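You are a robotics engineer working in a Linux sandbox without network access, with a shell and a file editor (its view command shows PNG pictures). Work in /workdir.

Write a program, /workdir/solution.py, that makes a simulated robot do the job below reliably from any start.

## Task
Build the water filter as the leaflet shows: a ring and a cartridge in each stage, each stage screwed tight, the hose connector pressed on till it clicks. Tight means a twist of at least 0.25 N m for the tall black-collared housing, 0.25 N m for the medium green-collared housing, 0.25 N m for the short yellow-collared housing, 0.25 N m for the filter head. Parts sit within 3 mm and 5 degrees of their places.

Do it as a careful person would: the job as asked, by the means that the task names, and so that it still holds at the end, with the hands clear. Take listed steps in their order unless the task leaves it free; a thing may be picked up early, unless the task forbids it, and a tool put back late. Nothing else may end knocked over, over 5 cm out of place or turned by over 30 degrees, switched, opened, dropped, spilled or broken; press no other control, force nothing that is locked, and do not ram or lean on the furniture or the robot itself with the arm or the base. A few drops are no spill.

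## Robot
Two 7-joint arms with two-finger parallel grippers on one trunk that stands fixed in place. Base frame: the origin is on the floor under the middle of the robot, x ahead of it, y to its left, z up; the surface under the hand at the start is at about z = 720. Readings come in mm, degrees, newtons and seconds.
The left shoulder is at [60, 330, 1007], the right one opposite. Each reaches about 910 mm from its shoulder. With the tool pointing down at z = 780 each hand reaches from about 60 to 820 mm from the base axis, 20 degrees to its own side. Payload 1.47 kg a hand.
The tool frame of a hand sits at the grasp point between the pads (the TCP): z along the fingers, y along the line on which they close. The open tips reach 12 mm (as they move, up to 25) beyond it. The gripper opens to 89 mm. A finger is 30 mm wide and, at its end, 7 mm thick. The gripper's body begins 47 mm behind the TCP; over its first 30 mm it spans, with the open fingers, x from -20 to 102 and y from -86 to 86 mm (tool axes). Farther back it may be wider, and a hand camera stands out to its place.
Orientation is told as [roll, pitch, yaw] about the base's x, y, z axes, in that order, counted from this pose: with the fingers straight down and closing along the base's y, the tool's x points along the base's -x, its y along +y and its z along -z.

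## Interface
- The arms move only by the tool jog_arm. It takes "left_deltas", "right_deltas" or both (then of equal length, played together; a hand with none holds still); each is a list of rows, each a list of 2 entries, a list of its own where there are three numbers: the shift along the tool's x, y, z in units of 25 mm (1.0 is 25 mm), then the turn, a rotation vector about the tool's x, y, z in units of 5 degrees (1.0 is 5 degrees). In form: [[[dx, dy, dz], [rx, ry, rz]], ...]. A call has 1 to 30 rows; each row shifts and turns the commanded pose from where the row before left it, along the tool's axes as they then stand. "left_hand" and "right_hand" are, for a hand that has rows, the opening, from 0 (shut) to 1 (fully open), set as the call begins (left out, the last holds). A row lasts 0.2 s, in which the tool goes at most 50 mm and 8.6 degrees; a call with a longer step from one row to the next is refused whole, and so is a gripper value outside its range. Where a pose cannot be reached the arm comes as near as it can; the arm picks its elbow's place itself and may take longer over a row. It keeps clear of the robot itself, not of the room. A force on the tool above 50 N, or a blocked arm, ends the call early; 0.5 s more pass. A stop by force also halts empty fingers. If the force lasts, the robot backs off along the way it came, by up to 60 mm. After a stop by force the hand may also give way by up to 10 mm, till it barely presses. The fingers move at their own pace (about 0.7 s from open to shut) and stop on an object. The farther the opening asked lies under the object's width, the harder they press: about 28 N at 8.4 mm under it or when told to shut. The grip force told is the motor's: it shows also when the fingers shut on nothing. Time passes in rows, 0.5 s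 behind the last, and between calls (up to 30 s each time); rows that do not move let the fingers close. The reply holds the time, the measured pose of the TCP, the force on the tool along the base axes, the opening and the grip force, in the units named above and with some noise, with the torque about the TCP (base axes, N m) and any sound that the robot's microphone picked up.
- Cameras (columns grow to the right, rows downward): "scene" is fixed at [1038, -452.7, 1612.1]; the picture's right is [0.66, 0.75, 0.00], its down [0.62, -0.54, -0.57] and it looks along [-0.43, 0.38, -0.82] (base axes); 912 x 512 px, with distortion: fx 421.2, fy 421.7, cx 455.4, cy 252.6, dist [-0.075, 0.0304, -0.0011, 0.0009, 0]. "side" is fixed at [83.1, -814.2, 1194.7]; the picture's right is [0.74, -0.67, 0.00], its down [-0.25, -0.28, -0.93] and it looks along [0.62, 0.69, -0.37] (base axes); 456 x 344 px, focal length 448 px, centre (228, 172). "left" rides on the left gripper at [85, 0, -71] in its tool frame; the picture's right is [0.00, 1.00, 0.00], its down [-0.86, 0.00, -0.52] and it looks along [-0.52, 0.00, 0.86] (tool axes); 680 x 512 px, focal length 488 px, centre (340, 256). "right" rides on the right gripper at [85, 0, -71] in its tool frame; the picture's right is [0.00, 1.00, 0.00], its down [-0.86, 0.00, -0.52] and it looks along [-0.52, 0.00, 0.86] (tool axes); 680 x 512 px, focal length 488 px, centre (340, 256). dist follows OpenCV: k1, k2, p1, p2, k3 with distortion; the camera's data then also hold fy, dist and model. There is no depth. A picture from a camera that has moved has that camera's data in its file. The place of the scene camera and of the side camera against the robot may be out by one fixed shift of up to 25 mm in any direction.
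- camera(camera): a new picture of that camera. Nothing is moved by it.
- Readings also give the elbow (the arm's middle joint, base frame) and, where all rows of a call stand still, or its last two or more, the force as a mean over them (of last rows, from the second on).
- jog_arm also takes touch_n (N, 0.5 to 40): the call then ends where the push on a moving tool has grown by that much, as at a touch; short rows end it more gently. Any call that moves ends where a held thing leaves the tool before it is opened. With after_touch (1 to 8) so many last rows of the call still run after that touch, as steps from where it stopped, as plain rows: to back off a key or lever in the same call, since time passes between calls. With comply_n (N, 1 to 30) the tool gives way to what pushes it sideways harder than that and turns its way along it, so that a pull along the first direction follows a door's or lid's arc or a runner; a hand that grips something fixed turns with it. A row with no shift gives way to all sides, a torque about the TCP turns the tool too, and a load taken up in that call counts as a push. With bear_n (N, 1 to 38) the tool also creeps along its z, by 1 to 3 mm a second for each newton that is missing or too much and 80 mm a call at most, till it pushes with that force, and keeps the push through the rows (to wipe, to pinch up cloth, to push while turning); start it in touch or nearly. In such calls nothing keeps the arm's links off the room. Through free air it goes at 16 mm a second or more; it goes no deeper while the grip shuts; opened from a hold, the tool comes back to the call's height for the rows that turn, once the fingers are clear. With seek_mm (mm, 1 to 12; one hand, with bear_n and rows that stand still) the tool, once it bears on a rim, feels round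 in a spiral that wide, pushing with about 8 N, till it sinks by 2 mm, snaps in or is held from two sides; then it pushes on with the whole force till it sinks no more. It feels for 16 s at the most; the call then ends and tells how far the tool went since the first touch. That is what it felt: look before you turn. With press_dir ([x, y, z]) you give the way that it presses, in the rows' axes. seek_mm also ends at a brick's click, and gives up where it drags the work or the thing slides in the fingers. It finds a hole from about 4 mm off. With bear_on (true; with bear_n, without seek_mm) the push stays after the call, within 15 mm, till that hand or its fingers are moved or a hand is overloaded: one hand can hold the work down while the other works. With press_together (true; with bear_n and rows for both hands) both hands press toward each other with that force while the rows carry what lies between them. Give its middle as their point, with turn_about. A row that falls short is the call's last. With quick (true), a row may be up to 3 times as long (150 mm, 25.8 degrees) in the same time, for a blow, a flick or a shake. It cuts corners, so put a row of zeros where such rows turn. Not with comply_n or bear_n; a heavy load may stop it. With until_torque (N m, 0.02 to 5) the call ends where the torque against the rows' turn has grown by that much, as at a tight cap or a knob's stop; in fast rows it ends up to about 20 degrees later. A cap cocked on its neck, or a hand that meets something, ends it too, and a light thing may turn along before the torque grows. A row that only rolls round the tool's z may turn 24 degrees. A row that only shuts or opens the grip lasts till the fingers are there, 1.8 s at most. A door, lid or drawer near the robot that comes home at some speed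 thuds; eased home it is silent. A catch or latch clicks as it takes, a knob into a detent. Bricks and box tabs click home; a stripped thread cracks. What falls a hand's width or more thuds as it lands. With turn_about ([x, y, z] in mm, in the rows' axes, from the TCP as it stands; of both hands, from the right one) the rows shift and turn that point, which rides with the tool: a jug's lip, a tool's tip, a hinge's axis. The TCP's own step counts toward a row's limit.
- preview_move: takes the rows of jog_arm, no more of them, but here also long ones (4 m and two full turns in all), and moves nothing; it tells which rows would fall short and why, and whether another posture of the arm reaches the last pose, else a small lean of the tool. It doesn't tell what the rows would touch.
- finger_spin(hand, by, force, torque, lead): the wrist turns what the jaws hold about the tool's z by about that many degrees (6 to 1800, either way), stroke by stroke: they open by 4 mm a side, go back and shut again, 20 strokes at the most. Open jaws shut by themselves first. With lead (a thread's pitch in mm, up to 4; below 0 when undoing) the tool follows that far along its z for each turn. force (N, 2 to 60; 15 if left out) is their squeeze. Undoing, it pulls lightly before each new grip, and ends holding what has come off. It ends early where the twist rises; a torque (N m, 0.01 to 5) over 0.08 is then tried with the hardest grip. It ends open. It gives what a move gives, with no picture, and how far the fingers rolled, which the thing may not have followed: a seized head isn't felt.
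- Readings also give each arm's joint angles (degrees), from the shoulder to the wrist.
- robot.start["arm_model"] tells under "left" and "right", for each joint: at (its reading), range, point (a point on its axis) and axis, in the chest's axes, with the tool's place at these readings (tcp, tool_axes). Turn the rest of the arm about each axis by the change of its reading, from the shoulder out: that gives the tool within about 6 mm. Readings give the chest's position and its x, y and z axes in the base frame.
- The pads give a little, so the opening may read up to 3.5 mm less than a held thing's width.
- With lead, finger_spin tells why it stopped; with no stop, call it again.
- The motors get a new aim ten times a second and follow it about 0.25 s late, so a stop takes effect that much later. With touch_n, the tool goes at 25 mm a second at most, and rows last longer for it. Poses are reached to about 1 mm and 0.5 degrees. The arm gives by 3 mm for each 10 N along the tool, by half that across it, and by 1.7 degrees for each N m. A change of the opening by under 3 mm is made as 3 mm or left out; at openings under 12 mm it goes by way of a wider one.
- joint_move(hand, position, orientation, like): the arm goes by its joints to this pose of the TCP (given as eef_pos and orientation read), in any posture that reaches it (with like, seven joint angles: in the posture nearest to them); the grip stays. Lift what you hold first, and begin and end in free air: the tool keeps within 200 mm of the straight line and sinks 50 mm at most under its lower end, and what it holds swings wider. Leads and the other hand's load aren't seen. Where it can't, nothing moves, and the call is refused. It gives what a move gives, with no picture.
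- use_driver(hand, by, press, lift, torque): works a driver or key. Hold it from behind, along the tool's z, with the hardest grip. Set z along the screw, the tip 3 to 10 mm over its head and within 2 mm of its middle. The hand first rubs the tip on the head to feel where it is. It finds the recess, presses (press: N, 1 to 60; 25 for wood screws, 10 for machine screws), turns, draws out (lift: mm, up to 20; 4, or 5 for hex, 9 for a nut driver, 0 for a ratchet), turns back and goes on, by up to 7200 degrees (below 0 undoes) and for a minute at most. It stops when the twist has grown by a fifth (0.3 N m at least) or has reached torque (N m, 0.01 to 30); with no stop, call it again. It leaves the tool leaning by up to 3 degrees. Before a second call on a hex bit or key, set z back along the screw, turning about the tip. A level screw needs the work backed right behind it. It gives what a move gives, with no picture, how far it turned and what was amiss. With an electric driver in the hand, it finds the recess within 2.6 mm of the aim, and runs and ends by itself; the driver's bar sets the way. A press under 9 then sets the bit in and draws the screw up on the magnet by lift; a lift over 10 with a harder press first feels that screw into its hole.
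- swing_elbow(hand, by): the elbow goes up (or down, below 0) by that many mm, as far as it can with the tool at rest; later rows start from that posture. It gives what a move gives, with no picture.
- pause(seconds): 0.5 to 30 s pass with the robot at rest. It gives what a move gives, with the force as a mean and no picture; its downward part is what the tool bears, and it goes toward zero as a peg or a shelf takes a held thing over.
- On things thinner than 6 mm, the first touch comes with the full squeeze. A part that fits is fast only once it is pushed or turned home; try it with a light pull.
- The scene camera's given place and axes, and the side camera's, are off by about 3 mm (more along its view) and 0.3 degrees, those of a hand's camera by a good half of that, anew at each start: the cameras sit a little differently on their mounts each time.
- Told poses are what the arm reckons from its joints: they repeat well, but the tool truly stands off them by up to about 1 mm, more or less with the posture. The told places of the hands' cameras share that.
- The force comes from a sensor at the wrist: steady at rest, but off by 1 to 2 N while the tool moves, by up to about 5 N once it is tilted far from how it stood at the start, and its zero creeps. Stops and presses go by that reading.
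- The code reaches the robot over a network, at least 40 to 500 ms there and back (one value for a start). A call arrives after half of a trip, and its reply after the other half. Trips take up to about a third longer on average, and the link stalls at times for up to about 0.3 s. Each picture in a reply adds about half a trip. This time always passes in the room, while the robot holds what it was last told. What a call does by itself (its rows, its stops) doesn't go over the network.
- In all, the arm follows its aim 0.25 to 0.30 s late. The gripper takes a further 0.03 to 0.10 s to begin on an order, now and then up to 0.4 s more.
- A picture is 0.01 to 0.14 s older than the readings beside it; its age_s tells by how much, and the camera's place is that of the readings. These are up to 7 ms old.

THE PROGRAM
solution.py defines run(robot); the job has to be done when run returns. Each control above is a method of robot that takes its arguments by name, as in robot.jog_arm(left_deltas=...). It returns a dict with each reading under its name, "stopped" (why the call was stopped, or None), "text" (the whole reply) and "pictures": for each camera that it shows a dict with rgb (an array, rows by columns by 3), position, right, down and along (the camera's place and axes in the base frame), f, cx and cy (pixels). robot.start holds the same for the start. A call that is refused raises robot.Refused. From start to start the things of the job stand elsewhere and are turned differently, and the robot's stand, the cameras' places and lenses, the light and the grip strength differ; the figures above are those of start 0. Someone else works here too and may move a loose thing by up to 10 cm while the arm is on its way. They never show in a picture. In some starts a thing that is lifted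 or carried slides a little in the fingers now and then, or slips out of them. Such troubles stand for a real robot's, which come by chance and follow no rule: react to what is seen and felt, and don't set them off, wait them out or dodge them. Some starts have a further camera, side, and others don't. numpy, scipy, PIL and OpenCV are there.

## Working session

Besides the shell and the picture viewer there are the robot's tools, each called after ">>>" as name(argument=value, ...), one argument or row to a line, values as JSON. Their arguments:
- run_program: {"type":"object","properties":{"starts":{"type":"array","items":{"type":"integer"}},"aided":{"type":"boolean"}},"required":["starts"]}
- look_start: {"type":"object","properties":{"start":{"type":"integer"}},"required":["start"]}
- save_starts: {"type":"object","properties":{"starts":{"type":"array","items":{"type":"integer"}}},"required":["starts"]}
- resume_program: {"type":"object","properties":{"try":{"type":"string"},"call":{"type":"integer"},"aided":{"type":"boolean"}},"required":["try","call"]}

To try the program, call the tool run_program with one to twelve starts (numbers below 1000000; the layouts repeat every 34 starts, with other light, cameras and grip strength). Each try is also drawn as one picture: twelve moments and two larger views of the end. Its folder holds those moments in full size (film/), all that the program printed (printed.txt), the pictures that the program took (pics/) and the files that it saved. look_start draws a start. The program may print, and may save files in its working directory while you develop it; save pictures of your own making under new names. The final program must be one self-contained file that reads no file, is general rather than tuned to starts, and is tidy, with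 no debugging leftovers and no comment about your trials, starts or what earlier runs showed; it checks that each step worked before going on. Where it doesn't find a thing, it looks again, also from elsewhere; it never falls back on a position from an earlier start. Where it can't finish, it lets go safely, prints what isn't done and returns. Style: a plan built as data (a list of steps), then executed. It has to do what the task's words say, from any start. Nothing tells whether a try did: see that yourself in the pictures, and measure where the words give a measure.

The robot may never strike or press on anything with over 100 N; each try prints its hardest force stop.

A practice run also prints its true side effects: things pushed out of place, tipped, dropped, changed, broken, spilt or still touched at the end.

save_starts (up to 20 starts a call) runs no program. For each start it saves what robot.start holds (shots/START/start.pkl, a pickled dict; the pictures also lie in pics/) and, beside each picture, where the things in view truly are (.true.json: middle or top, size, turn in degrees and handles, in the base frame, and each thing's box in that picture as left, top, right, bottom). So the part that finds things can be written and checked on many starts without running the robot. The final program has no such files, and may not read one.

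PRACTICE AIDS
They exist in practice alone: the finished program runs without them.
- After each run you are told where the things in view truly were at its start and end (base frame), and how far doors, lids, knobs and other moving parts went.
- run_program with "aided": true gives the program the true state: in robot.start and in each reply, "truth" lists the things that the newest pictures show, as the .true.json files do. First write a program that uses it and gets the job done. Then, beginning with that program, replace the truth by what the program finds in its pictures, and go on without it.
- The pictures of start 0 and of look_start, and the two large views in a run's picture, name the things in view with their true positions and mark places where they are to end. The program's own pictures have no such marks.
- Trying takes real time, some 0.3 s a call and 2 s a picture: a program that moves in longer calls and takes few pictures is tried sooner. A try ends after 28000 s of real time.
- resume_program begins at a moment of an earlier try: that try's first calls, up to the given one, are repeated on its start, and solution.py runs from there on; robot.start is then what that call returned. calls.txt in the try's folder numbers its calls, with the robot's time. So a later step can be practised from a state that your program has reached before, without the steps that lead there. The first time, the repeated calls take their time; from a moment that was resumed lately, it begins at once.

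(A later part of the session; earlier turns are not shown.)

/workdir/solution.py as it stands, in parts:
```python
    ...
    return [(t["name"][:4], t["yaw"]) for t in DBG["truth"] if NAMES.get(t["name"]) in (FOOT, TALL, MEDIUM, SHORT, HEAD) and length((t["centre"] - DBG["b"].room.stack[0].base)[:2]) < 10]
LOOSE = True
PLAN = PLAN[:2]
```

>>> run_program(
  starts=[44,69,72,77,73,74,53,59],
  aided=true,
)

```text
start 44: the program ran to its end; ended at 105 s after 43 calls; force stops 0; side effects: none; picture: runs/027_start44/film.png
truly, at the start (base frame, mm): filter foot middle [719.0, 15.0, 752.0], turned -95.0 degrees; sealing ring middle [614.0, -200.0, 739.0], turned -90.0 degrees; carbon cartridge middle [750.0, -125.0, 753.0], turned -90.0 degrees; sealing ring middle [614.0, -278.0, 739.0], turned -90.0 degrees; zeolite cartridge middle [695.0, -123.0, 749.0], turned -99.0 degrees; sealing ring middle [692.0, -200.0, 739.0], turned -90.0 degrees; felt cartridge middle [633.0, -118.0, 745.0], turned 68.0 degrees; sealing ring middle [692.0, -278.0, 739.0], turned -90.0 degrees; mesh cartridge middle [774.0, -229.0, 739.0], turned -11.0 degrees; tall black-collared housing middle [717.0, 272.0, 757.0], turned -92.0 degrees; medium green-collared housing middle [696.0, 158.0, 753.0], turned 134.0 degrees; short yellow-collared housing middle [613.0, 275.0, 749.0], turned -92.0 degrees; filter head middle [611.0, 183.0, 747.0], turned -92.0 degrees; hose connector middle [777.0, -292.0, 743.0], turned 43.0 degrees; green housing tray middle [664.0, 227.0, 728.0], turned -92.0 degrees; paint brush middle [819.0, 428.0, 726.0], turned -28.0 degrees
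truly, at the end (base frame, mm): filter foot middle [676.0, 10.0, 752.0], turned -99.0 degrees; sealing ring middle [614.0, -200.0, 739.0], turned -90.0 degrees; carbon cartridge middle [750.0, -125.0, 753.0], turned -90.0 degrees; sealing ring middle [614.0, -278.0, 739.0], turned -90.0 degrees; zeolite cartridge middle [695.0, -123.0, 749.0], turned -99.0 degrees; sealing ring middle [692.0, -200.0, 739.0], turned -90.0 degrees; felt cartridge middle [633.0, -118.0, 745.0], turned 68.0 degrees; sealing ring middle [692.0, -278.0, 739.0], turned -90.0 degrees; mesh cartridge middle [774.0, -229.0, 739.0], turned -11.0 degrees; tall black-collared housing middle [717.0, 272.0, 757.0], turned -92.0 degrees; medium green-collared housing middle [696.0, 158.0, 753.0], turned 134.0 degrees; short yellow-collared housing middle [613.0, 275.0, 749.0], turned -92.0 degrees; filter head middle [611.0, 183.0, 747.0], turned -92.0 degrees; hose connector middle [777.0, -292.0, 743.0], turned 43.0 degrees; blue t-shirt middle [513.0, -506.0, 765.0], its own corners (two of the hem, then the upper outer ends) [[613.0, -550.0, 722.0], [580.0, -531.0, 721.0], [610.0, -466.0, 750.0], [610.0, -481.0, 724.0]], the middle of its top edge [455.0, -484.0, 798.0], 12% lying open

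start 69: the program ran to its end; ended at 122 s after 53 calls; force stops 0; side effects: none; picture: runs/027_start69/film.png
truly, at the start (base frame, mm): filter foot middle [626.0, 174.0, 752.0], turned -177.0 degrees; sealing ring middle [557.0, -58.0, 739.0], turned -94.0 degrees; carbon cartridge middle [698.0, 7.0, 753.0], turned -94.0 degrees; sealing ring middle [551.0, -136.0, 739.0], turned -94.0 degrees; zeolite cartridge middle [628.0, 12.0, 749.0], turned -94.0 degrees; sealing ring middle [635.0, -64.0, 739.0], turned -94.0 degrees; felt cartridge middle [558.0, 17.0, 745.0], turned -94.0 degrees; sealing ring middle [629.0, -142.0, 739.0], turned -94.0 degrees; mesh cartridge middle [701.0, -69.0, 739.0], turned -94.0 degrees; tall black-collared housing middle [679.0, 436.0, 757.0], turned -89.0 degrees; medium green-collared housing middle [681.0, 344.0, 753.0], turned -89.0 degrees; short yellow-collared housing middle [605.0, 440.0, 749.0], turned 73.0 degrees; filter head middle [592.0, 351.0, 747.0], turned -169.0 degrees; hose connector middle [697.0, -172.0, 743.0], turned -79.0 degrees; cartridge board middle [623.0, -68.0, 728.0], turned -94.0 degrees; green housing tray middle [628.0, 389.0, 728.0], turned -89.0 degrees
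truly, at the end (base frame, mm): filter foot middle [450.0, 203.0, 752.0], turned -171.0 degrees; sealing ring middle [557.0, -58.0, 739.0], turned -94.0 degrees; carbon cartridge middle [698.0, 7.0, 753.0], turned -94.0 degrees; sealing ring middle [551.0, -136.0, 739.0], turned -94.0 degrees; zeolite cartridge middle [628.0, 12.0, 749.0], turned -94.0 degrees; sealing ring middle [635.0, -64.0, 739.0], turned -94.0 degrees; felt cartridge middle [558.0, 17.0, 745.0], turned -94.0 degrees; sealing ring middle [629.0, -142.0, 739.0], turned -94.0 degrees; mesh cartridge middle [701.0, -69.0, 739.0], turned -94.0 degrees; tall black-collared housing middle [679.0, 436.0, 757.0], turned -89.0 degrees; medium green-collared housing middle [681.0, 344.0, 753.0], turned -89.0 degrees; short yellow-collared housing middle [605.0, 440.0, 749.0], turned 73.0 degrees; filter head middle [592.0, 351.0, 747.0], turned -169.0 degrees; hose connector middle [697.0, -172.0, 743.0], turned -79.0 degrees; blue t-shirt middle [463.0, -356.0, 765.0], its own corners (two of the hem, then the upper outer ends) [[563.0, -400.0, 722.0], [530.0, -381.0, 721.0], [560.0, -316.0, 750.0], [560.0, -331.0, 724.0]], the middle of its top edge [405.0, -334.0, 798.0], 12% lying open; green housing tray middle [628.0, 389.0, 728.0], turned -89.0 degrees

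start 72: the program ran to its end; ended at 127 s after 42 calls; force stops 0; side effects: none; picture: runs/027_start72/film.png
truly, at the start (base frame, mm): filter foot middle [702.0, 85.0, 752.0], turned -86.0 degrees; sealing ring middle [614.0, -150.0, 739.0], turned -90.0 degrees; carbon cartridge middle [750.0, -75.0, 753.0], turned -90.0 degrees; sealing ring middle [614.0, -228.0, 739.0], turned -90.0 degrees; zeolite cartridge middle [670.0, -70.0, 749.0], turned 141.0 degrees; sealing ring middle [692.0, -150.0, 739.0], turned -90.0 degrees; felt cartridge middle [610.0, -75.0, 745.0], turned -90.0 degrees; sealing ring middle [692.0, -228.0, 739.0], turned -90.0 degrees; mesh cartridge middle [771.0, -166.0, 739.0], turned -18.0 degrees; tall black-collared housing middle [687.0, 330.0, 751.0], turned 98.0 degrees; medium green-collared housing middle [737.0, 224.0, 753.0], turned -156.0 degrees; short yellow-collared housing middle [601.0, 321.0, 749.0], turned 37.0 degrees; filter head middle [628.0, 234.0, 747.0], turned -90.0 degrees; hose connector middle [779.0, -359.0, 734.0], turned 103.0 degrees; blue t-shirt middle [513.0, -456.0, 765.0], its own corners (two of the hem, then the upper outer ends) [[613.0, -500.0, 722.0], [580.0, -481.0, 721.0], [610.0, -416.0, 750.0], [610.0, -431.0, 724.0]], the middle of its top edge [455.0, -434.0, 798.0], 12% lying open
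truly, at the end (base frame, mm): filter foot middle [456.0, 116.0, 752.0], turned -69.0 degrees; sealing ring middle [614.0, -150.0, 739.0], turned -90.0 degrees; carbon cartridge middle [750.0, -75.0, 753.0], turned -90.0 degrees; sealing ring middle [614.0, -228.0, 739.0], turned -90.0 degrees; zeolite cartridge middle [670.0, -70.0, 749.0], turned 141.0 degrees; sealing ring middle [692.0, -150.0, 739.0], turned -90.0 degrees; felt cartridge middle [610.0, -75.0, 745.0], turned -90.0 degrees; sealing ring middle [692.0, -228.0, 739.0], turned -90.0 degrees; mesh cartridge middle [771.0, -166.0, 739.0], turned -18.0 degrees; tall black-collared housing middle [688.0, 332.0, 752.0], turned -32.0 degrees; medium green-collared housing middle [735.0, 225.0, 753.0], turned -158.0 degrees; short yellow-collared housing middle [601.0, 324.0, 749.0], turned 36.0 degrees; filter head middle [626.0, 236.0, 747.0], turned -91.0 degrees; hose connector middle [779.0, -359.0, 734.0], turned 103.0 degrees; blue t-shirt middle [513.0, -456.0, 765.0], its own corners (two of the hem, then the upper outer ends) [[613.0, -500.0, 722.0], [580.0, -481.0, 721.0], [610.0, -416.0, 750.0], [610.0, -431.0, 724.0]], the middle of its top edge [455.0, -434.0, 798.0], 12% lying open; green housing tray middle [679.0, 283.0, 728.0], turned -92.0 degrees

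start 77: the program ran to its end; ended at 131 s after 49 calls; force stops 0; side effects: none; picture: runs/027_start77/film.png
truly, at the start (base frame, mm): filter foot middle [694.0, -39.0, 752.0], turned -92.0 degrees; sealing ring middle [614.0, -250.0, 739.0], turned -90.0 degrees; carbon cartridge middle [750.0, -175.0, 753.0], turned -90.0 degrees; sealing ring middle [614.0, -328.0, 739.0], turned -90.0 degrees; zeolite cartridge middle [680.0, -175.0, 749.0], turned -90.0 degrees; sealing ring middle [692.0, -250.0, 739.0], turned -90.0 degrees; felt cartridge middle [610.0, -175.0, 745.0], turned -90.0 degrees; sealing ring middle [692.0, -328.0, 739.0], turned -90.0 degrees; mesh cartridge middle [758.0, -250.0, 739.0], turned -90.0 degrees; tall black-collared housing middle [710.0, 219.0, 757.0], turned -93.0 degrees; medium green-collared housing middle [706.0, 127.0, 753.0], turned -93.0 degrees; short yellow-collared housing middle [606.0, 223.0, 749.0], turned -93.0 degrees; filter head middle [606.0, 150.0, 747.0], turned -105.0 degrees; hose connector middle [833.0, -391.0, 734.0], turned 163.0 degrees; blue t-shirt middle [513.0, -556.0, 765.0], its own corners (two of the hem, then the upper outer ends) [[613.0, -600.0, 722.0], [580.0, -581.0, 721.0], [610.0, -516.0, 750.0], [610.0, -531.0, 724.0]], the middle of its top edge [455.0, -534.0, 798.0], 12% lying open; green housing tray middle [656.0, 175.0, 728.0], turned -93.0 degrees
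truly, at the end (base frame, mm): filter foot middle [459.0, -67.0, 752.0], turned -111.0 degrees; sealing ring middle [614.0, -250.0, 739.0], turned -90.0 degrees; carbon cartridge middle [750.0, -175.0, 753.0], turned -90.0 degrees; sealing ring middle [614.0, -328.0, 739.0], turned -90.0 degrees; zeolite cartridge middle [680.0, -175.0, 749.0], turned -90.0 degrees; sealing ring middle [692.0, -250.0, 739.0], turned -90.0 degrees; felt cartridge middle [610.0, -175.0, 745.0], turned -90.0 degrees; sealing ring middle [692.0, -328.0, 739.0], turned -90.0 degrees; mesh cartridge middle [758.0, -250.0, 739.0], turned -90.0 degrees; tall black-collared housing middle [710.0, 219.0, 757.0], turned -93.0 degrees; medium green-collared housing middle [706.0, 127.0, 753.0], turned -93.0 degrees; short yellow-collared housing middle [606.0, 223.0, 749.0], turned -93.0 degrees; filter head middle [606.0, 150.0, 747.0], turned -105.0 degrees; hose connector middle [833.0, -391.0, 734.0], turned 163.0 degrees; blue t-shirt middle [513.0, -556.0, 765.0], its own corners (two of the hem, then the upper outer ends) [[613.0, -600.0, 722.0], [580.0, -581.0, 721.0], [610.0, -516.0, 750.0], [610.0, -531.0, 724.0]], the middle of its top edge [455.0, -534.0, 798.0], 12% lying open

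start 73: the program ran to its end; ended at 137 s after 54 calls; force stops 0; side effects: none; picture: runs/027_start73/film.png
truly, at the start (base frame, mm): filter foot middle [656.0, 168.0, 752.0], turned -79.0 degrees; sealing ring middle [564.0, -50.0, 739.0], turned -90.0 degrees; carbon cartridge middle [700.0, 25.0, 753.0], turned -90.0 degrees; sealing ring middle [564.0, -128.0, 739.0], turned -90.0 degrees; zeolite cartridge middle [630.0, 25.0, 749.0], turned -90.0 degrees; sealing ring middle [642.0, -50.0, 739.0], turned -90.0 degrees; felt cartridge middle [560.0, 25.0, 745.0], turned -90.0 degrees; sealing ring middle [642.0, -128.0, 739.0], turned -90.0 degrees; mesh cartridge middle [732.0, -180.0, 735.0], turned 149.0 degrees; tall black-collared housing middle [692.0, 439.0, 751.0], turned 6.0 degrees; medium green-collared housing middle [685.0, 330.0, 753.0], turned 99.0 degrees; short yellow-collared housing middle [571.0, 431.0, 749.0], turned -91.0 degrees; filter head middle [587.0, 320.0, 747.0], turned -57.0 degrees; hose connector middle [732.0, -122.0, 743.0], turned 116.0 degrees; green housing tray middle [622.0, 384.0, 728.0], turned -91.0 degrees; cartridge board middle [630.0, -55.0, 728.0], turned -90.0 degrees
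truly, at the end (base frame, mm): filter foot middle [486.0, 198.0, 752.0], turned -67.0 degrees; sealing ring middle [564.0, -50.0, 739.0], turned -90.0 degrees; carbon cartridge middle [700.0, 25.0, 753.0], turned -90.0 degrees; sealing ring middle [564.0, -128.0, 739.0], turned -90.0 degrees; zeolite cartridge middle [630.0, 25.0, 749.0], turned -90.0 degrees; sealing ring middle [642.0, -50.0, 739.0], turned -90.0 degrees; felt cartridge middle [560.0, 25.0, 745.0], turned -90.0 degrees; sealing ring middle [642.0, -128.0, 739.0], turned -90.0 degrees; mesh cartridge middle [732.0, -180.0, 735.0], turned 149.0 degrees; tall black-collared housing middle [693.0, 439.0, 752.0], turned 163.0 degrees; medium green-collared housing middle [685.0, 330.0, 753.0], turned 99.0 degrees; short yellow-collared housing middle [571.0, 432.0, 749.0], turned -92.0 degrees; filter head middle [586.0, 321.0, 747.0], turned -57.0 degrees; hose connector middle [732.0, -122.0, 743.0], turned 116.0 degrees; blue t-shirt middle [463.0, -356.0, 765.0], its own corners (two of the hem, then the upper outer ends) [[563.0, -400.0, 722.0], [530.0, -381.0, 721.0], [560.0, -316.0, 750.0], [560.0, -331.0, 724.0]], the middle of its top edge [405.0, -334.0, 798.0], 12% lying open; green housing tray middle [622.0, 385.0, 728.0], turned -92.0 degrees

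start 74: the program ran to its end; ended at 112 s after 47 calls; force stops 0; side effects: none; picture: runs/027_start74/film.png
truly, at the start (base frame, mm): filter foot middle [653.0, -44.0, 752.0], turned -92.0 degrees; sealing ring middle [564.0, -250.0, 739.0], turned -90.0 degrees; carbon cartridge middle [691.0, -168.0, 753.0], turned 158.0 degrees; sealing ring middle [564.0, -328.0, 739.0], turned -90.0 degrees; zeolite cartridge middle [630.0, -175.0, 749.0], turned -90.0 degrees; sealing ring middle [642.0, -250.0, 739.0], turned -90.0 degrees; felt cartridge middle [560.0, -175.0, 745.0], turned -90.0 degrees; sealing ring middle [642.0, -328.0, 739.0], turned -90.0 degrees; mesh cartridge middle [703.0, -278.0, 739.0], turned 8.0 degrees; tall black-collared housing middle [667.0, 222.0, 757.0], turned -86.0 degrees; medium green-collared housing middle [674.0, 130.0, 753.0], turned -86.0 degrees; short yellow-collared housing middle [595.0, 184.0, 749.0], turned 9.0 degrees; filter head middle [547.0, 99.0, 747.0], turned -56.0 degrees; hose connector middle [708.0, -328.0, 752.0], turned -90.0 degrees; green housing tray middle [619.0, 172.0, 728.0], turned -86.0 degrees; cartridge board middle [630.0, -255.0, 728.0], turned -90.0 degrees
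truly, at the end (base frame, mm): filter foot middle [409.0, -76.0, 752.0], turned -110.0 degrees; sealing ring middle [563.0, -254.0, 739.0], turned -89.0 degrees; carbon cartridge middle [689.0, -169.0, 753.0], turned 159.0 degrees; sealing ring middle [565.0, -332.0, 739.0], turned -89.0 degrees; zeolite cartridge middle [628.0, -177.0, 749.0], turned -89.0 degrees; sealing ring middle [641.0, -253.0, 739.0], turned -89.0 degrees; felt cartridge middle [559.0, -177.0, 745.0], turned -89.0 degrees; sealing ring middle [643.0, -330.0, 739.0], turned -89.0 degrees; mesh cartridge middle [703.0, -279.0, 739.0], turned 10.0 degrees; tall black-collared housing middle [667.0, 222.0, 757.0], turned -86.0 degrees; medium green-collared housing middle [674.0, 130.0, 753.0], turned -86.0 degrees; short yellow-collared housing middle [595.0, 184.0, 749.0], turned 9.0 degrees; filter head middle [547.0, 99.0, 747.0], turned -56.0 degrees; hose connector middle [709.0, -329.0, 752.0], turned -89.0 degrees; blue t-shirt middle [463.0, -556.0, 765.0], its own corners (two of the hem, then the upper outer ends) [[563.0, -600.0, 722.0], [530.0, -581.0, 721.0], [560.0, -516.0, 750.0], [560.0, -531.0, 724.0]], the middle of its top edge [405.0, -534.0, 798.0], 12% lying open; cartridge board middle [629.0, -258.0, 728.0], turned -89.0 degrees

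start 53: the program ran to its end; ended at 136 s after 49 calls; force stops 0; side effects: none; picture: runs/027_start53/film.png
truly, at the start (base frame, mm): filter foot middle [638.0, -43.0, 752.0], turned -84.0 degrees; sealing ring middle [558.0, -259.0, 739.0], turned -88.0 degrees; carbon cartridge middle [664.0, -172.0, 753.0], turned 173.0 degrees; sealing ring middle [561.0, -337.0, 739.0], turned -88.0 degrees; zeolite cartridge middle [615.0, -190.0, 749.0], turned 89.0 degrees; sealing ring middle [636.0, -256.0, 739.0], turned -88.0 degrees; felt cartridge middle [551.0, -184.0, 745.0], turned -88.0 degrees; sealing ring middle [639.0, -334.0, 739.0], turned -88.0 degrees; mesh cartridge middle [702.0, -254.0, 739.0], turned -88.0 degrees; tall black-collared housing middle [662.0, 208.0, 751.0], turned -119.0 degrees; medium green-collared housing middle [679.0, 104.0, 753.0], turned -90.0 degrees; short yellow-collared housing middle [548.0, 187.0, 749.0], turned 49.0 degrees; filter head middle [548.0, 83.0, 747.0], turned -89.0 degrees; hose connector middle [753.0, -343.0, 735.0], turned 71.0 degrees; cartridge board middle [624.0, -262.0, 728.0], turned -88.0 degrees; green housing tray middle [627.0, 150.0, 728.0], turned -90.0 degrees
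truly, at the end (base frame, mm): filter foot middle [606.0, -40.0, 752.0], turned -81.0 degrees; sealing ring middle [558.0, -259.0, 739.0], turned -88.0 degrees; carbon cartridge middle [664.0, -172.0, 753.0], turned 173.0 degrees; sealing ring middle [561.0, -337.0, 739.0], turned -88.0 degrees; zeolite cartridge middle [615.0, -190.0, 749.0], turned 89.0 degrees; sealing ring middle [636.0, -256.0, 739.0], turned -88.0 degrees; felt cartridge middle [551.0, -184.0, 745.0], turned -88.0 degrees; sealing ring middle [639.0, -334.0, 739.0], turned -88.0 degrees; mesh cartridge middle [702.0, -254.0, 739.0], turned -88.0 degrees; tall black-collared housing middle [662.0, 208.0, 751.0], turned -119.0 degrees; medium green-collared housing middle [679.0, 104.0, 753.0], turned -90.0 degrees; short yellow-collared housing middle [548.0, 187.0, 749.0], turned 49.0 degrees; filter head middle [548.0, 83.0, 747.0], turned -89.0 degrees; hose connector middle [753.0, -343.0, 735.0], turned 71.0 degrees; blue t-shirt middle [463.0, -556.0, 765.0], its own corners (two of the hem, then the upper outer ends) [[563.0, -600.0, 722.0], [530.0, -581.0, 721.0], [560.0, -516.0, 750.0], [560.0, -531.0, 724.0]], the middle of its top edge [405.0, -534.0, 798.0], 12% lying open; cartridge board middle [624.0, -262.0, 728.0], turned -88.0 degrees

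start 59: the program ran to its end; ended at 169 s after 52 calls; force stops 0; side effects: none; picture: runs/027_start59/film.png
truly, at the start (base frame, mm): filter foot middle [703.0, 133.0, 752.0], turned -7.0 degrees; sealing ring middle [614.0, -100.0, 739.0], turned -90.0 degrees; carbon cartridge middle [750.0, -25.0, 753.0], turned -90.0 degrees; sealing ring middle [614.0, -178.0, 739.0], turned -90.0 degrees; zeolite cartridge middle [680.0, -25.0, 749.0], turned -90.0 degrees; sealing ring middle [692.0, -100.0, 739.0], turned -90.0 degrees; felt cartridge middle [621.0, -17.0, 745.0], turned 77.0 degrees; sealing ring middle [692.0, -178.0, 739.0], turned -90.0 degrees; mesh cartridge middle [755.0, -162.0, 739.0], turned -116.0 degrees; tall black-collared housing middle [714.0, 388.0, 751.0], turned -100.0 degrees; medium green-collared housing middle [706.0, 268.0, 753.0], turned 171.0 degrees; short yellow-collared housing middle [628.0, 376.0, 749.0], turned -90.0 degrees; filter head middle [614.0, 272.0, 747.0], turned 32.0 degrees; hose connector middle [778.0, -254.0, 734.0], turned -91.0 degrees; green housing tray middle [680.0, 330.0, 728.0], turned -90.0 degrees; blue t-shirt middle [513.0, -406.0, 765.0], its own corners (two of the hem, then the upper outer ends) [[613.0, -450.0, 722.0], [580.0, -431.0, 721.0], [610.0, -366.0, 750.0], [610.0, -381.0, 724.0]], the middle of its top edge [455.0, -384.0, 798.0], 12% lying open
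truly, at the end (base frame, mm): filter foot middle [495.0, 94.0, 752.0], turned -11.0 degrees; sealing ring middle [614.0, -100.0, 739.0], turned -90.0 degrees; carbon cartridge middle [750.0, -25.0, 753.0], turned -90.0 degrees; sealing ring middle [614.0, -178.0, 739.0], turned -90.0 degrees; zeolite cartridge middle [680.0, -25.0, 749.0], turned -90.0 degrees; sealing ring middle [692.0, -100.0, 739.0], turned -90.0 degrees; felt cartridge middle [621.0, -17.0, 745.0], turned 77.0 degrees; sealing ring middle [692.0, -178.0, 739.0], turned -90.0 degrees; mesh cartridge middle [755.0, -162.0, 739.0], turned -116.0 degrees; tall black-collared housing middle [714.0, 388.0, 751.0], turned -100.0 degrees; medium green-collared housing middle [706.0, 268.0, 753.0], turned 171.0 degrees; short yellow-collared housing middle [628.0, 376.0, 749.0], turned -90.0 degrees; filter head middle [614.0, 272.0, 747.0], turned 32.0 degrees; hose connector middle [778.0, -254.0, 734.0], turned -91.0 degrees; blue t-shirt middle [513.0, -406.0, 765.0], its own corners (two of the hem, then the upper outer ends) [[613.0, -450.0, 722.0], [580.0, -431.0, 721.0], [610.0, -366.0, 750.0], [610.0, -381.0, 724.0]], the middle of its top edge [455.0, -384.0, 798.0], 12% lying open; green housing tray middle [680.0, 330.0, 728.0], turned -90.0 degrees
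```

```bash
cd /workdir; grep -E "slid|grasp|!" runs/027_start44/printed.txt runs/027_start53/printed.txt -h | cut -c1-170; sed -i 's/^LOOSE = True/LOOSE = False/' solution.py
```

```text
  22   59   grasp left side cost 1.4 lean 10 w 42 
  34   83   slid [652.3  19.4 799.9] [661.3  25.2 808.9] [8.7 4.2 8.2] [ 0.1 -0.4  0.1] w 47.3 False None
  35   87   slid [585.5  18.2 799.9] [584.6  18.7 798.9] [0.1 0.  0.3] [ 0. -0.  0.] w 45.2 False None
  36   91   slid [518.7  17.  799.9] [517.4  17.2 799.2] [ 0.2  0.5 -0.2] [-0.1 -0.  -0. ] w 45.2 False None
  37   94   slid [451.9  15.8 799.9] [450.5  16.4 799.3] [0.5 0.2 0. ] [-0.  0. -0.] w 45.2 False None
  21   76   grasp right top cost 0.0 lean 0 w 42 
  33  101   slid [573.5 -42.2 798.1] [579.4 -42.6 805. ] [ 4.1 -1.5  7.7] [-0.1 -0.3  0. ] w 45.8 False None
  34  104   slid [510.9 -42.1 798.1] [511.  -42.5 797.1] [ 0.3  0.5 -0.2] [-0.   0.1 -0. ] w 44.8 False None
  35  108   slid [448.3 -42.  798.1] [448.8 -42.  797.4] [ 0.   0.  -0.1] [ 0.1  0.  -0. ] w 44.8 False None
  36  112   slid [385.7 -41.8 798.1] [386.4 -41.2 797.1] [ 0.2  0.4 -0.4] [0.  0.1 0. ] w 44.8 False None
  44  126   slid [385.6 -19.6 798.1] [385.3 -19.4 797.9] [-0.3  0.4 -0.1] [-0. -0.  0.] w 44.8 False None
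```

>>> run_program(
  starts=[44,69,72,77,73,53],
  aided=true,
)

```text
start 44: the program ran to its end; ended at 104 s after 43 calls; force stops 0; side effects: none; picture: runs/028_start44/film.png
truly, at the start (base frame, mm): filter foot middle [719.0, 15.0, 752.0], turned -95.0 degrees; sealing ring middle [614.0, -200.0, 739.0], turned -90.0 degrees; carbon cartridge middle [750.0, -125.0, 753.0], turned -90.0 degrees; sealing ring middle [614.0, -278.0, 739.0], turned -90.0 degrees; zeolite cartridge middle [695.0, -123.0, 749.0], turned -99.0 degrees; sealing ring middle [692.0, -200.0, 739.0], turned -90.0 degrees; felt cartridge middle [633.0, -118.0, 745.0], turned 68.0 degrees; sealing ring middle [692.0, -278.0, 739.0], turned -90.0 degrees; mesh cartridge middle [774.0, -229.0, 739.0], turned -11.0 degrees; tall black-collared housing middle [717.0, 272.0, 757.0], turned -92.0 degrees; medium green-collared housing middle [696.0, 158.0, 753.0], turned 134.0 degrees; short yellow-collared housing middle [613.0, 275.0, 749.0], turned -92.0 degrees; filter head middle [611.0, 183.0, 747.0], turned -92.0 degrees; hose connector middle [777.0, -292.0, 743.0], turned 43.0 degrees; green housing tray middle [664.0, 227.0, 728.0], turned -92.0 degrees; paint brush middle [819.0, 428.0, 726.0], turned -28.0 degrees
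truly, at the end (base frame, mm): filter foot middle [456.0, 8.0, 752.0], turned -100.0 degrees; sealing ring middle [614.0, -200.0, 739.0], turned -90.0 degrees; carbon cartridge middle [750.0, -125.0, 753.0], turned -90.0 degrees; sealing ring middle [614.0, -278.0, 739.0], turned -90.0 degrees; zeolite cartridge middle [695.0, -123.0, 749.0], turned -99.0 degrees; sealing ring middle [692.0, -200.0, 739.0], turned -90.0 degrees; felt cartridge middle [633.0, -118.0, 745.0], turned 68.0 degrees; sealing ring middle [692.0, -278.0, 739.0], turned -90.0 degrees; mesh cartridge middle [774.0, -229.0, 739.0], turned -11.0 degrees; tall black-collared housing middle [717.0, 272.0, 757.0], turned -92.0 degrees; medium green-collared housing middle [696.0, 158.0, 753.0], turned 134.0 degrees; short yellow-collared housing middle [613.0, 275.0, 749.0], turned -92.0 degrees; filter head middle [611.0, 183.0, 747.0], turned -92.0 degrees; hose connector middle [777.0, -292.0, 743.0], turned 43.0 degrees; blue t-shirt middle [513.0, -506.0, 765.0], its own corners (two of the hem, then the upper outer ends) [[613.0, -550.0, 722.0], [580.0, -531.0, 721.0], [610.0, -466.0, 750.0], [610.0, -481.0, 724.0]], the middle of its top edge [455.0, -484.0, 798.0], 12% lying open

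start 69: the program ran to its end; ended at 147 s after 73 calls; force stops 0; side effects: none; picture: runs/028_start69/film.png
truly, at the start (base frame, mm): filter foot middle [626.0, 174.0, 752.0], turned -177.0 degrees; sealing ring middle [557.0, -58.0, 739.0], turned -94.0 degrees; carbon cartridge middle [698.0, 7.0, 753.0], turned -94.0 degrees; sealing ring middle [551.0, -136.0, 739.0], turned -94.0 degrees; zeolite cartridge middle [628.0, 12.0, 749.0], turned -94.0 degrees; sealing ring middle [635.0, -64.0, 739.0], turned -94.0 degrees; felt cartridge middle [558.0, 17.0, 745.0], turned -94.0 degrees; sealing ring middle [629.0, -142.0, 739.0], turned -94.0 degrees; mesh cartridge middle [701.0, -69.0, 739.0], turned -94.0 degrees; tall black-collared housing middle [679.0, 436.0, 757.0], turned -89.0 degrees; medium green-collared housing middle [681.0, 344.0, 753.0], turned -89.0 degrees; short yellow-collared housing middle [605.0, 440.0, 749.0], turned 73.0 degrees; filter head middle [592.0, 351.0, 747.0], turned -169.0 degrees; hose connector middle [697.0, -172.0, 743.0], turned -79.0 degrees; cartridge board middle [623.0, -68.0, 728.0], turned -94.0 degrees; green housing tray middle [628.0, 389.0, 728.0], turned -89.0 degrees
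truly, at the end (base frame, mm): filter foot middle [389.0, 84.0, 752.0], turned -169.0 degrees; sealing ring middle [557.0, -58.0, 739.0], turned -94.0 degrees; carbon cartridge middle [698.0, 7.0, 753.0], turned -94.0 degrees; sealing ring middle [551.0, -136.0, 739.0], turned -94.0 degrees; zeolite cartridge middle [628.0, 12.0, 749.0], turned -94.0 degrees; sealing ring middle [635.0, -64.0, 739.0], turned -94.0 degrees; felt cartridge middle [558.0, 17.0, 745.0], turned -94.0 degrees; sealing ring middle [629.0, -142.0, 739.0], turned -94.0 degrees; mesh cartridge middle [701.0, -69.0, 739.0], turned -94.0 degrees; tall black-collared housing middle [679.0, 436.0, 757.0], turned -89.0 degrees; medium green-collared housing middle [681.0, 344.0, 753.0], turned -89.0 degrees; short yellow-collared housing middle [605.0, 440.0, 749.0], turned 73.0 degrees; filter head middle [592.0, 351.0, 747.0], turned -169.0 degrees; hose connector middle [697.0, -172.0, 743.0], turned -79.0 degrees; blue t-shirt middle [463.0, -356.0, 765.0], its own corners (two of the hem, then the upper outer ends) [[563.0, -400.0, 722.0], [530.0, -381.0, 721.0], [560.0, -316.0, 750.0], [560.0, -331.0, 724.0]], the middle of its top edge [405.0, -334.0, 798.0], 12% lying open; green housing tray middle [628.0, 389.0, 728.0], turned -89.0 degrees

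start 72: the program ran to its end; ended at 142 s after 51 calls; force stops 0; side effects: none; picture: runs/028_start72/film.png
truly, at the start (base frame, mm): filter foot middle [702.0, 85.0, 752.0], turned -86.0 degrees; sealing ring middle [614.0, -150.0, 739.0], turned -90.0 degrees; carbon cartridge middle [750.0, -75.0, 753.0], turned -90.0 degrees; sealing ring middle [614.0, -228.0, 739.0], turned -90.0 degrees; zeolite cartridge middle [670.0, -70.0, 749.0], turned 141.0 degrees; sealing ring middle [692.0, -150.0, 739.0], turned -90.0 degrees; felt cartridge middle [610.0, -75.0, 745.0], turned -90.0 degrees; sealing ring middle [692.0, -228.0, 739.0], turned -90.0 degrees; mesh cartridge middle [771.0, -166.0, 739.0], turned -18.0 degrees; tall black-collared housing middle [687.0, 330.0, 751.0], turned 98.0 degrees; medium green-collared housing middle [737.0, 224.0, 753.0], turned -156.0 degrees; short yellow-collared housing middle [601.0, 321.0, 749.0], turned 37.0 degrees; filter head middle [628.0, 234.0, 747.0], turned -90.0 degrees; hose connector middle [779.0, -359.0, 734.0], turned 103.0 degrees; blue t-shirt middle [513.0, -456.0, 765.0], its own corners (two of the hem, then the upper outer ends) [[613.0, -500.0, 722.0], [580.0, -481.0, 721.0], [610.0, -416.0, 750.0], [610.0, -431.0, 724.0]], the middle of its top edge [455.0, -434.0, 798.0], 12% lying open
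truly, at the end (base frame, mm): filter foot middle [437.0, 76.0, 752.0], turned -80.0 degrees; sealing ring middle [614.0, -150.0, 739.0], turned -90.0 degrees; carbon cartridge middle [750.0, -75.0, 753.0], turned -90.0 degrees; sealing ring middle [614.0, -228.0, 739.0], turned -90.0 degrees; zeolite cartridge middle [670.0, -70.0, 749.0], turned 141.0 degrees; sealing ring middle [692.0, -150.0, 739.0], turned -90.0 degrees; felt cartridge middle [610.0, -75.0, 745.0], turned -90.0 degrees; sealing ring middle [692.0, -228.0, 739.0], turned -90.0 degrees; mesh cartridge middle [771.0, -166.0, 739.0], turned -18.0 degrees; tall black-collared housing middle [687.0, 330.0, 751.0], turned 98.0 degrees; medium green-collared housing middle [737.0, 224.0, 753.0], turned -156.0 degrees; short yellow-collared housing middle [601.0, 321.0, 749.0], turned 37.0 degrees; filter head middle [628.0, 234.0, 747.0], turned -90.0 degrees; hose connector middle [779.0, -359.0, 734.0], turned 103.0 degrees; blue t-shirt middle [513.0, -456.0, 765.0], its own corners (two of the hem, then the upper outer ends) [[613.0, -500.0, 722.0], [580.0, -481.0, 721.0], [610.0, -416.0, 750.0], [610.0, -431.0, 724.0]], the middle of its top edge [455.0, -434.0, 798.0], 12% lying open; green housing tray middle [680.0, 280.0, 728.0], turned -90.0 degrees

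start 77: the program ran to its end; ended at 135 s after 51 calls; force stops 0; side effects: none; picture: runs/028_start77/film.png
truly, at the start (base frame, mm): filter foot middle [694.0, -39.0, 752.0], turned -92.0 degrees; sealing ring middle [614.0, -250.0, 739.0], turned -90.0 degrees; carbon cartridge middle [750.0, -175.0, 753.0], turned -90.0 degrees; sealing ring middle [614.0, -328.0, 739.0], turned -90.0 degrees; zeolite cartridge middle [680.0, -175.0, 749.0], turned -90.0 degrees; sealing ring middle [692.0, -250.0, 739.0], turned -90.0 degrees; felt cartridge middle [610.0, -175.0, 745.0], turned -90.0 degrees; sealing ring middle [692.0, -328.0, 739.0], turned -90.0 degrees; mesh cartridge middle [758.0, -250.0, 739.0], turned -90.0 degrees; tall black-collared housing middle [710.0, 219.0, 757.0], turned -93.0 degrees; medium green-collared housing middle [706.0, 127.0, 753.0], turned -93.0 degrees; short yellow-collared housing middle [606.0, 223.0, 749.0], turned -93.0 degrees; filter head middle [606.0, 150.0, 747.0], turned -105.0 degrees; hose connector middle [833.0, -391.0, 734.0], turned 163.0 degrees; blue t-shirt middle [513.0, -556.0, 765.0], its own corners (two of the hem, then the upper outer ends) [[613.0, -600.0, 722.0], [580.0, -581.0, 721.0], [610.0, -516.0, 750.0], [610.0, -531.0, 724.0]], the middle of its top edge [455.0, -534.0, 798.0], 12% lying open; green housing tray middle [656.0, 175.0, 728.0], turned -93.0 degrees
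truly, at the end (base frame, mm): filter foot middle [448.0, -26.0, 752.0], turned -102.0 degrees; sealing ring middle [614.0, -250.0, 739.0], turned -90.0 degrees; carbon cartridge middle [750.0, -175.0, 753.0], turned -90.0 degrees; sealing ring middle [614.0, -328.0, 739.0], turned -90.0 degrees; zeolite cartridge middle [680.0, -175.0, 749.0], turned -90.0 degrees; sealing ring middle [692.0, -250.0, 739.0], turned -90.0 degrees; felt cartridge middle [610.0, -175.0, 745.0], turned -90.0 degrees; sealing ring middle [692.0, -328.0, 739.0], turned -90.0 degrees; mesh cartridge middle [758.0, -250.0, 739.0], turned -90.0 degrees; tall black-collared housing middle [710.0, 219.0, 757.0], turned -93.0 degrees; medium green-collared housing middle [706.0, 127.0, 753.0], turned -93.0 degrees; short yellow-collared housing middle [606.0, 223.0, 749.0], turned -93.0 degrees; filter head middle [606.0, 150.0, 747.0], turned -105.0 degrees; hose connector middle [833.0, -391.0, 734.0], turned 163.0 degrees; blue t-shirt middle [513.0, -556.0, 765.0], its own corners (two of the hem, then the upper outer ends) [[613.0, -600.0, 722.0], [580.0, -581.0, 721.0], [610.0, -516.0, 750.0], [610.0, -531.0, 724.0]], the middle of its top edge [455.0, -534.0, 798.0], 12% lying open

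start 73: the program ran to its end; ended at 169 s after 72 calls; force stops 0; side effects: none; picture: runs/028_start73/film.png
truly, at the start (base frame, mm): filter foot middle [656.0, 168.0, 752.0], turned -79.0 degrees; sealing ring middle [564.0, -50.0, 739.0], turned -90.0 degrees; carbon cartridge middle [700.0, 25.0, 753.0], turned -90.0 degrees; sealing ring middle [564.0, -128.0, 739.0], turned -90.0 degrees; zeolite cartridge middle [630.0, 25.0, 749.0], turned -90.0 degrees; sealing ring middle [642.0, -50.0, 739.0], turned -90.0 degrees; felt cartridge middle [560.0, 25.0, 745.0], turned -90.0 degrees; sealing ring middle [642.0, -128.0, 739.0], turned -90.0 degrees; mesh cartridge middle [732.0, -180.0, 735.0], turned 149.0 degrees; tall black-collared housing middle [692.0, 439.0, 751.0], turned 6.0 degrees; medium green-collared housing middle [685.0, 330.0, 753.0], turned 99.0 degrees; short yellow-collared housing middle [571.0, 431.0, 749.0], turned -91.0 degrees; filter head middle [587.0, 320.0, 747.0], turned -57.0 degrees; hose connector middle [732.0, -122.0, 743.0], turned 116.0 degrees; green housing tray middle [622.0, 384.0, 728.0], turned -91.0 degrees; cartridge board middle [630.0, -55.0, 728.0], turned -90.0 degrees
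truly, at the end (base frame, mm): filter foot middle [397.0, 75.0, 752.0], turned -78.0 degrees; sealing ring middle [564.0, -50.0, 739.0], turned -90.0 degrees; carbon cartridge middle [700.0, 25.0, 753.0], turned -90.0 degrees; sealing ring middle [564.0, -128.0, 739.0], turned -90.0 degrees; zeolite cartridge middle [630.0, 25.0, 749.0], turned -90.0 degrees; sealing ring middle [642.0, -50.0, 739.0], turned -90.0 degrees; felt cartridge middle [560.0, 25.0, 745.0], turned -90.0 degrees; sealing ring middle [642.0, -128.0, 739.0], turned -90.0 degrees; mesh cartridge middle [732.0, -180.0, 735.0], turned 149.0 degrees; tall black-collared housing middle [692.0, 439.0, 751.0], turned 6.0 degrees; medium green-collared housing middle [685.0, 330.0, 753.0], turned 99.0 degrees; short yellow-collared housing middle [571.0, 431.0, 749.0], turned -91.0 degrees; filter head middle [587.0, 320.0, 747.0], turned -57.0 degrees; hose connector middle [732.0, -122.0, 743.0], turned 116.0 degrees; blue t-shirt middle [463.0, -356.0, 765.0], its own corners (two of the hem, then the upper outer ends) [[563.0, -400.0, 722.0], [530.0, -381.0, 721.0], [560.0, -316.0, 750.0], [560.0, -331.0, 724.0]], the middle of its top edge [405.0, -334.0, 798.0], 12% lying open; green housing tray middle [622.0, 384.0, 728.0], turned -91.0 degrees

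start 53: the program ran to its end; ended at 136 s after 47 calls; force stops 0; side effects: none; picture: runs/028_start53/film.png
truly, at the start (base frame, mm): filter foot middle [638.0, -43.0, 752.0], turned -84.0 degrees; sealing ring middle [558.0, -259.0, 739.0], turned -88.0 degrees; carbon cartridge middle [664.0, -172.0, 753.0], turned 173.0 degrees; sealing ring middle [561.0, -337.0, 739.0], turned -88.0 degrees; zeolite cartridge middle [615.0, -190.0, 749.0], turned 89.0 degrees; sealing ring middle [636.0, -256.0, 739.0], turned -88.0 degrees; felt cartridge middle [551.0, -184.0, 745.0], turned -88.0 degrees; sealing ring middle [639.0, -334.0, 739.0], turned -88.0 degrees; mesh cartridge middle [702.0, -254.0, 739.0], turned -88.0 degrees; tall black-collared housing middle [662.0, 208.0, 751.0], turned -119.0 degrees; medium green-collared housing middle [679.0, 104.0, 753.0], turned -90.0 degrees; short yellow-collared housing middle [548.0, 187.0, 749.0], turned 49.0 degrees; filter head middle [548.0, 83.0, 747.0], turned -89.0 degrees; hose connector middle [753.0, -343.0, 735.0], turned 71.0 degrees; cartridge board middle [624.0, -262.0, 728.0], turned -88.0 degrees; green housing tray middle [627.0, 150.0, 728.0], turned -90.0 degrees
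truly, at the end (base frame, mm): filter foot middle [388.0, -25.0, 752.0], turned -76.0 degrees; sealing ring middle [558.0, -259.0, 739.0], turned -88.0 degrees; carbon cartridge middle [664.0, -172.0, 753.0], turned 173.0 degrees; sealing ring middle [561.0, -337.0, 739.0], turned -88.0 degrees; zeolite cartridge middle [615.0, -190.0, 749.0], turned 89.0 degrees; sealing ring middle [636.0, -256.0, 739.0], turned -88.0 degrees; felt cartridge middle [551.0, -184.0, 745.0], turned -88.0 degrees; sealing ring middle [639.0, -334.0, 739.0], turned -88.0 degrees; mesh cartridge middle [702.0, -254.0, 739.0], turned -88.0 degrees; tall black-collared housing middle [662.0, 208.0, 751.0], turned -119.0 degrees; medium green-collared housing middle [679.0, 104.0, 753.0], turned -90.0 degrees; short yellow-collared housing middle [548.0, 187.0, 749.0], turned 49.0 degrees; filter head middle [548.0, 83.0, 747.0], turned -89.0 degrees; hose connector middle [753.0, -343.0, 735.0], turned 71.0 degrees; blue t-shirt middle [463.0, -556.0, 765.0], its own corners (two of the hem, then the upper outer ends) [[563.0, -600.0, 722.0], [530.0, -581.0, 721.0], [560.0, -516.0, 750.0], [560.0, -531.0, 724.0]], the middle of its top edge [405.0, -534.0, 798.0], 12% lying open; cartridge board middle [624.0, -262.0, 728.0], turned -88.0 degrees
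```

```bash
cd /workdir; for s in 44 69 72 77 73 53; do echo "== $s"; grep -E "slid|^set_out|! jog" runs/028_start$s/printed.txt | cut -c1-220; done; grep -n "def slide" -A40 dev/f_hands.py
```

```text
== 44
  35   84   slid [652.4  19.2 799.9] [658.5  23.7 799.6] [10.8  1.5 -0.3] [ 0.  -0.3  0.1] w 41.5 False None
  36   87   slid [585.4  17.7 799.9] [591.7  21.9 799.7] [9.2 3.5 0.2] [ 0.  -0.1 -0.1] w 41.5 False None
  37   91   slid [518.5  16.2 799.9] [523.7  18.9 799.5] [10.7  1.6  0.1] [ 0.  -0.1 -0. ] w 41.5 False None
  38   95   slid [451.5  14.7 799.9] [456.3  16.2 799.5] [ 9.3  1.8 -0.3] [ 0.  -0.  -0.1] w 41.5 False None
== 69
  35   81   slid [567.8 171.5 798.1] [570.5 174.3 797.2] [ 9.4  0.6 -0.7] [ 0.  -0.1 -0. ] w 42.0 False None
  36   84   slid [508.8 171.5 798.1] [511.8 173.1 796.8] [ 8.9 -0.2 -1.4] [-0.1 -0.1  0. ] w 41.7 False None
  37   88   slid [449.8 171.6 798.1] [452.9 172.6 796.8] [ 8.4 -0.6 -1.1] [-0.1  0.  -0. ] w 41.7 False None
  38   91   slid [390.8 171.6 798.1] [394.  172.6 796.6] [ 6.9 -0.2 -0.9] [-0.2 -0.2 -0.1] w 41.7 False None
  47  106   slid [392.1 121.2 798.1] [390.4 123.1 796.1] [-0.1 -0.3 -0.4] [0.  0.  0.1] w 42.0 False None
  49  109   slid [390.4  69.8 798.1] [388.9  96.  796.4] [ -0.1 -15.2  -0.7] [-0.2 -0.1  0.1] w 42.0 True stopped in row 8 (left hand): the force on the tool changed by as much as was asked; the commanded pose now li
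set_out foot: the foot does not slide along
  69  138   slid [391.6  70.2 798.1] [386.3  83.  796.4] [ 1.6 -3.4  0.3] [0.2 0.1 0.1] w 41.7 True stopped in row 7 (left hand): the force on the tool changed by as much as was asked; the commanded pose now li
set_out foot: the foot does not slide along
== 72
  34  106   slid [635.2  86.2 798.1] [639.5  90.3 798.2] [6.3 3.5 0.1] [-0.   0.1 -0.2] w 41.5 False None
  35  110   slid [569.5  86.  798.1] [570.8  88.8 795.5] [ 3.7  0.8 -0.2] [ 0.  -0.3  0. ] w 41.5 False None
  36  114   slid [503.7  85.8 798.1] [505.1  88.9 795.2] [ 3.8  0.8 -1.4] [ 0.  -0.3  0.1] w 41.5 False None
  37  118   slid [438.   85.6 798.1] [439.   88.2 795.5] [ 3.6  0.7 -0.6] [-0.  -0.2  0. ] w 41.5 False None
  45  131   slid [438.1  70.2 798.1] [438.4  76.2 795.4] [ 1.5 -1.2 -3.2] [ 0.  -0.1  0.1] w 41.5 False None
== 77
  34   94   slid [632.2 -39.2 798.1] [637.2 -44.1 798.8] [ 8.5 -2.   0.1] [-0.1 -0.4  0. ] w 42.1 False None
  35   98   slid [570.9 -39.1 798.1] [576.1 -42.5 798.1] [ 8.3 -0.8 -0.2] [-0.  -0.   0.1] w 41.6 False None
  36  102   slid [509.6 -38.9 798.1] [513.3 -42.5 795.9] [ 6.9 -1.   0. ] [0.1 0.1 0.1] w 41.6 False None
  37  106   slid [448.3 -38.7 798.1] [451.4 -42.5 796. ] [ 6.3 -0.8  0.2] [0.1 0.3 0.1] w 41.6 False None
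  45  122   slid [448.4 -19.6 798.1] [450.6 -27.  795.7] [ 2.5 -0.3 -5. ] [0.2 0.1 0.1] w 42.4 False None
== 73
  35   98   slid [592.1 166.9 798.1] [596.9 168.1 796.6] [11.1  0.2 -1.2] [-0.   0.3 -0.1] w 41.6 False None
  36  102   slid [528.  166.7 798.1] [533.  167.3 796.7] [ 8.9 -0.6 -1.3] [ 0.  -0.2  0. ] w 41.6 False None
  37  105   slid [464.  166.4 798.1] [468.9 166.8 796.5] [10.5 -1.  -1.3] [-0.   0.1 -0. ] w 41.6 False None
  38  109   slid [399.9 166.2 798.1] [404.9 166.3 796.7] [11.2 -0.1 -1.8] [-0.1 -0.1 -0.1] w 41.6 False None
set_out foot: the left arm fell short of [405. 166. 798.]
  65  155   slid [402.2 126.7 798.1] [402.7 131.6 796.2] [ 1.5 10.8 -0.3] [-0.2  0.  -0. ] w 42.0 False None
  66  158   slid [400.7  69.7 798.1] [402.7  74.9 796.1] [ 2.3 11.3  0. ] [ 0.2 -0.   0.2] w 41.6 False None
== 53
  32  101   slid [573.5 -42.2 798.1] [577.1 -45.  797.2] [ 3.9 -2.7 -0.1] [ 0.  -0.3  0.1] w 41.6 False None
  33  105   slid [510.8 -42.1 798.1] [513.8 -44.7 796.3] [ 3.1 -2.4  0. ] [ 0.1 -0.3  0. ] w 41.6 False None
  34  109   slid [448.1 -42.  798.1] [450.5 -44.  795.1] [ 3.  -1.1 -0.6] [ 0.  -0.1  0. ] w 41.6 False None
  35  113   slid [385.4 -41.9 798.1] [387.8 -43.7 794.3] [ 2.4 -1.7 -0.1] [-0.  -0.2 -0.1] w 41.6 False None
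  42  126   slid [385.5 -19.4 798.1] [387.5 -25.3 797.3] [ 2.4 -9.4  0.1] [ 0.   0.1 -0. ] w 42.0 False None
355:    def slide(self, place):
356-        """Pushes the held part over the table with one finger behind it and the other just ahead of it."""
357-        arm, (height, width) = self.arm, self.held.shape.hold
358-        part = self.held.moved(arm.pos, arm.rot)
359-        way = at_height(place - part.base, 0)
360-        if length(way) < 15:
361-            return
362-        options = [(20.0, *arm.aim)]
363-        for side, lean in product((90, -90), (0, -8, 8, -16, 16)):
364-            rot = turn(way, lean) @ downward(bearing(way) + side)
365-            pos = at_height(part.top, TABLE + height + abs(lean) / 6) - tip_reach(width) * rot[:, 2]
366-            options.append((abs(lean) / 8 + strain(arm, pos, rot) + strain(arm, pos + way, rot), pos, rot))
367-        cost, pos, rot = min(options, key=lambda option: option[0])
368-        if cost < 20:
369-            self.held = part.seen_from(pos, rot)
370-            arm.grip(width + 24)
371-            arm.shift(pos + 8 * UP, rot)
372-            arm.move(pos, rot, 1.0, step=4.0)
373-            arm.grip(width + 3 if LOOSE else width - 10)
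374-        free = arm.force  # DBG
375-        for stop in np.linspace(pos, pos + way, int(length(way) / 70) + 2)[1:]:
376-            stopped = arm.shift(stop, step=5.0, touch=35.0)
377-            log("  slid", stop, arm.pos, arm.force - free, arm.read("ft_torque"), "w %.1f" % arm.opening, stopped, DBG.get("why"))  # DBG
378-            if stopped:
379-                raise Trouble(f"the {part.shape.name} does not slide along")
380-        self.picture()
381-        log("  after", brief(self.held.moved(arm.pos, arm.rot)), true_of(part))
382-        arm.grip(width - 10)
383-
```

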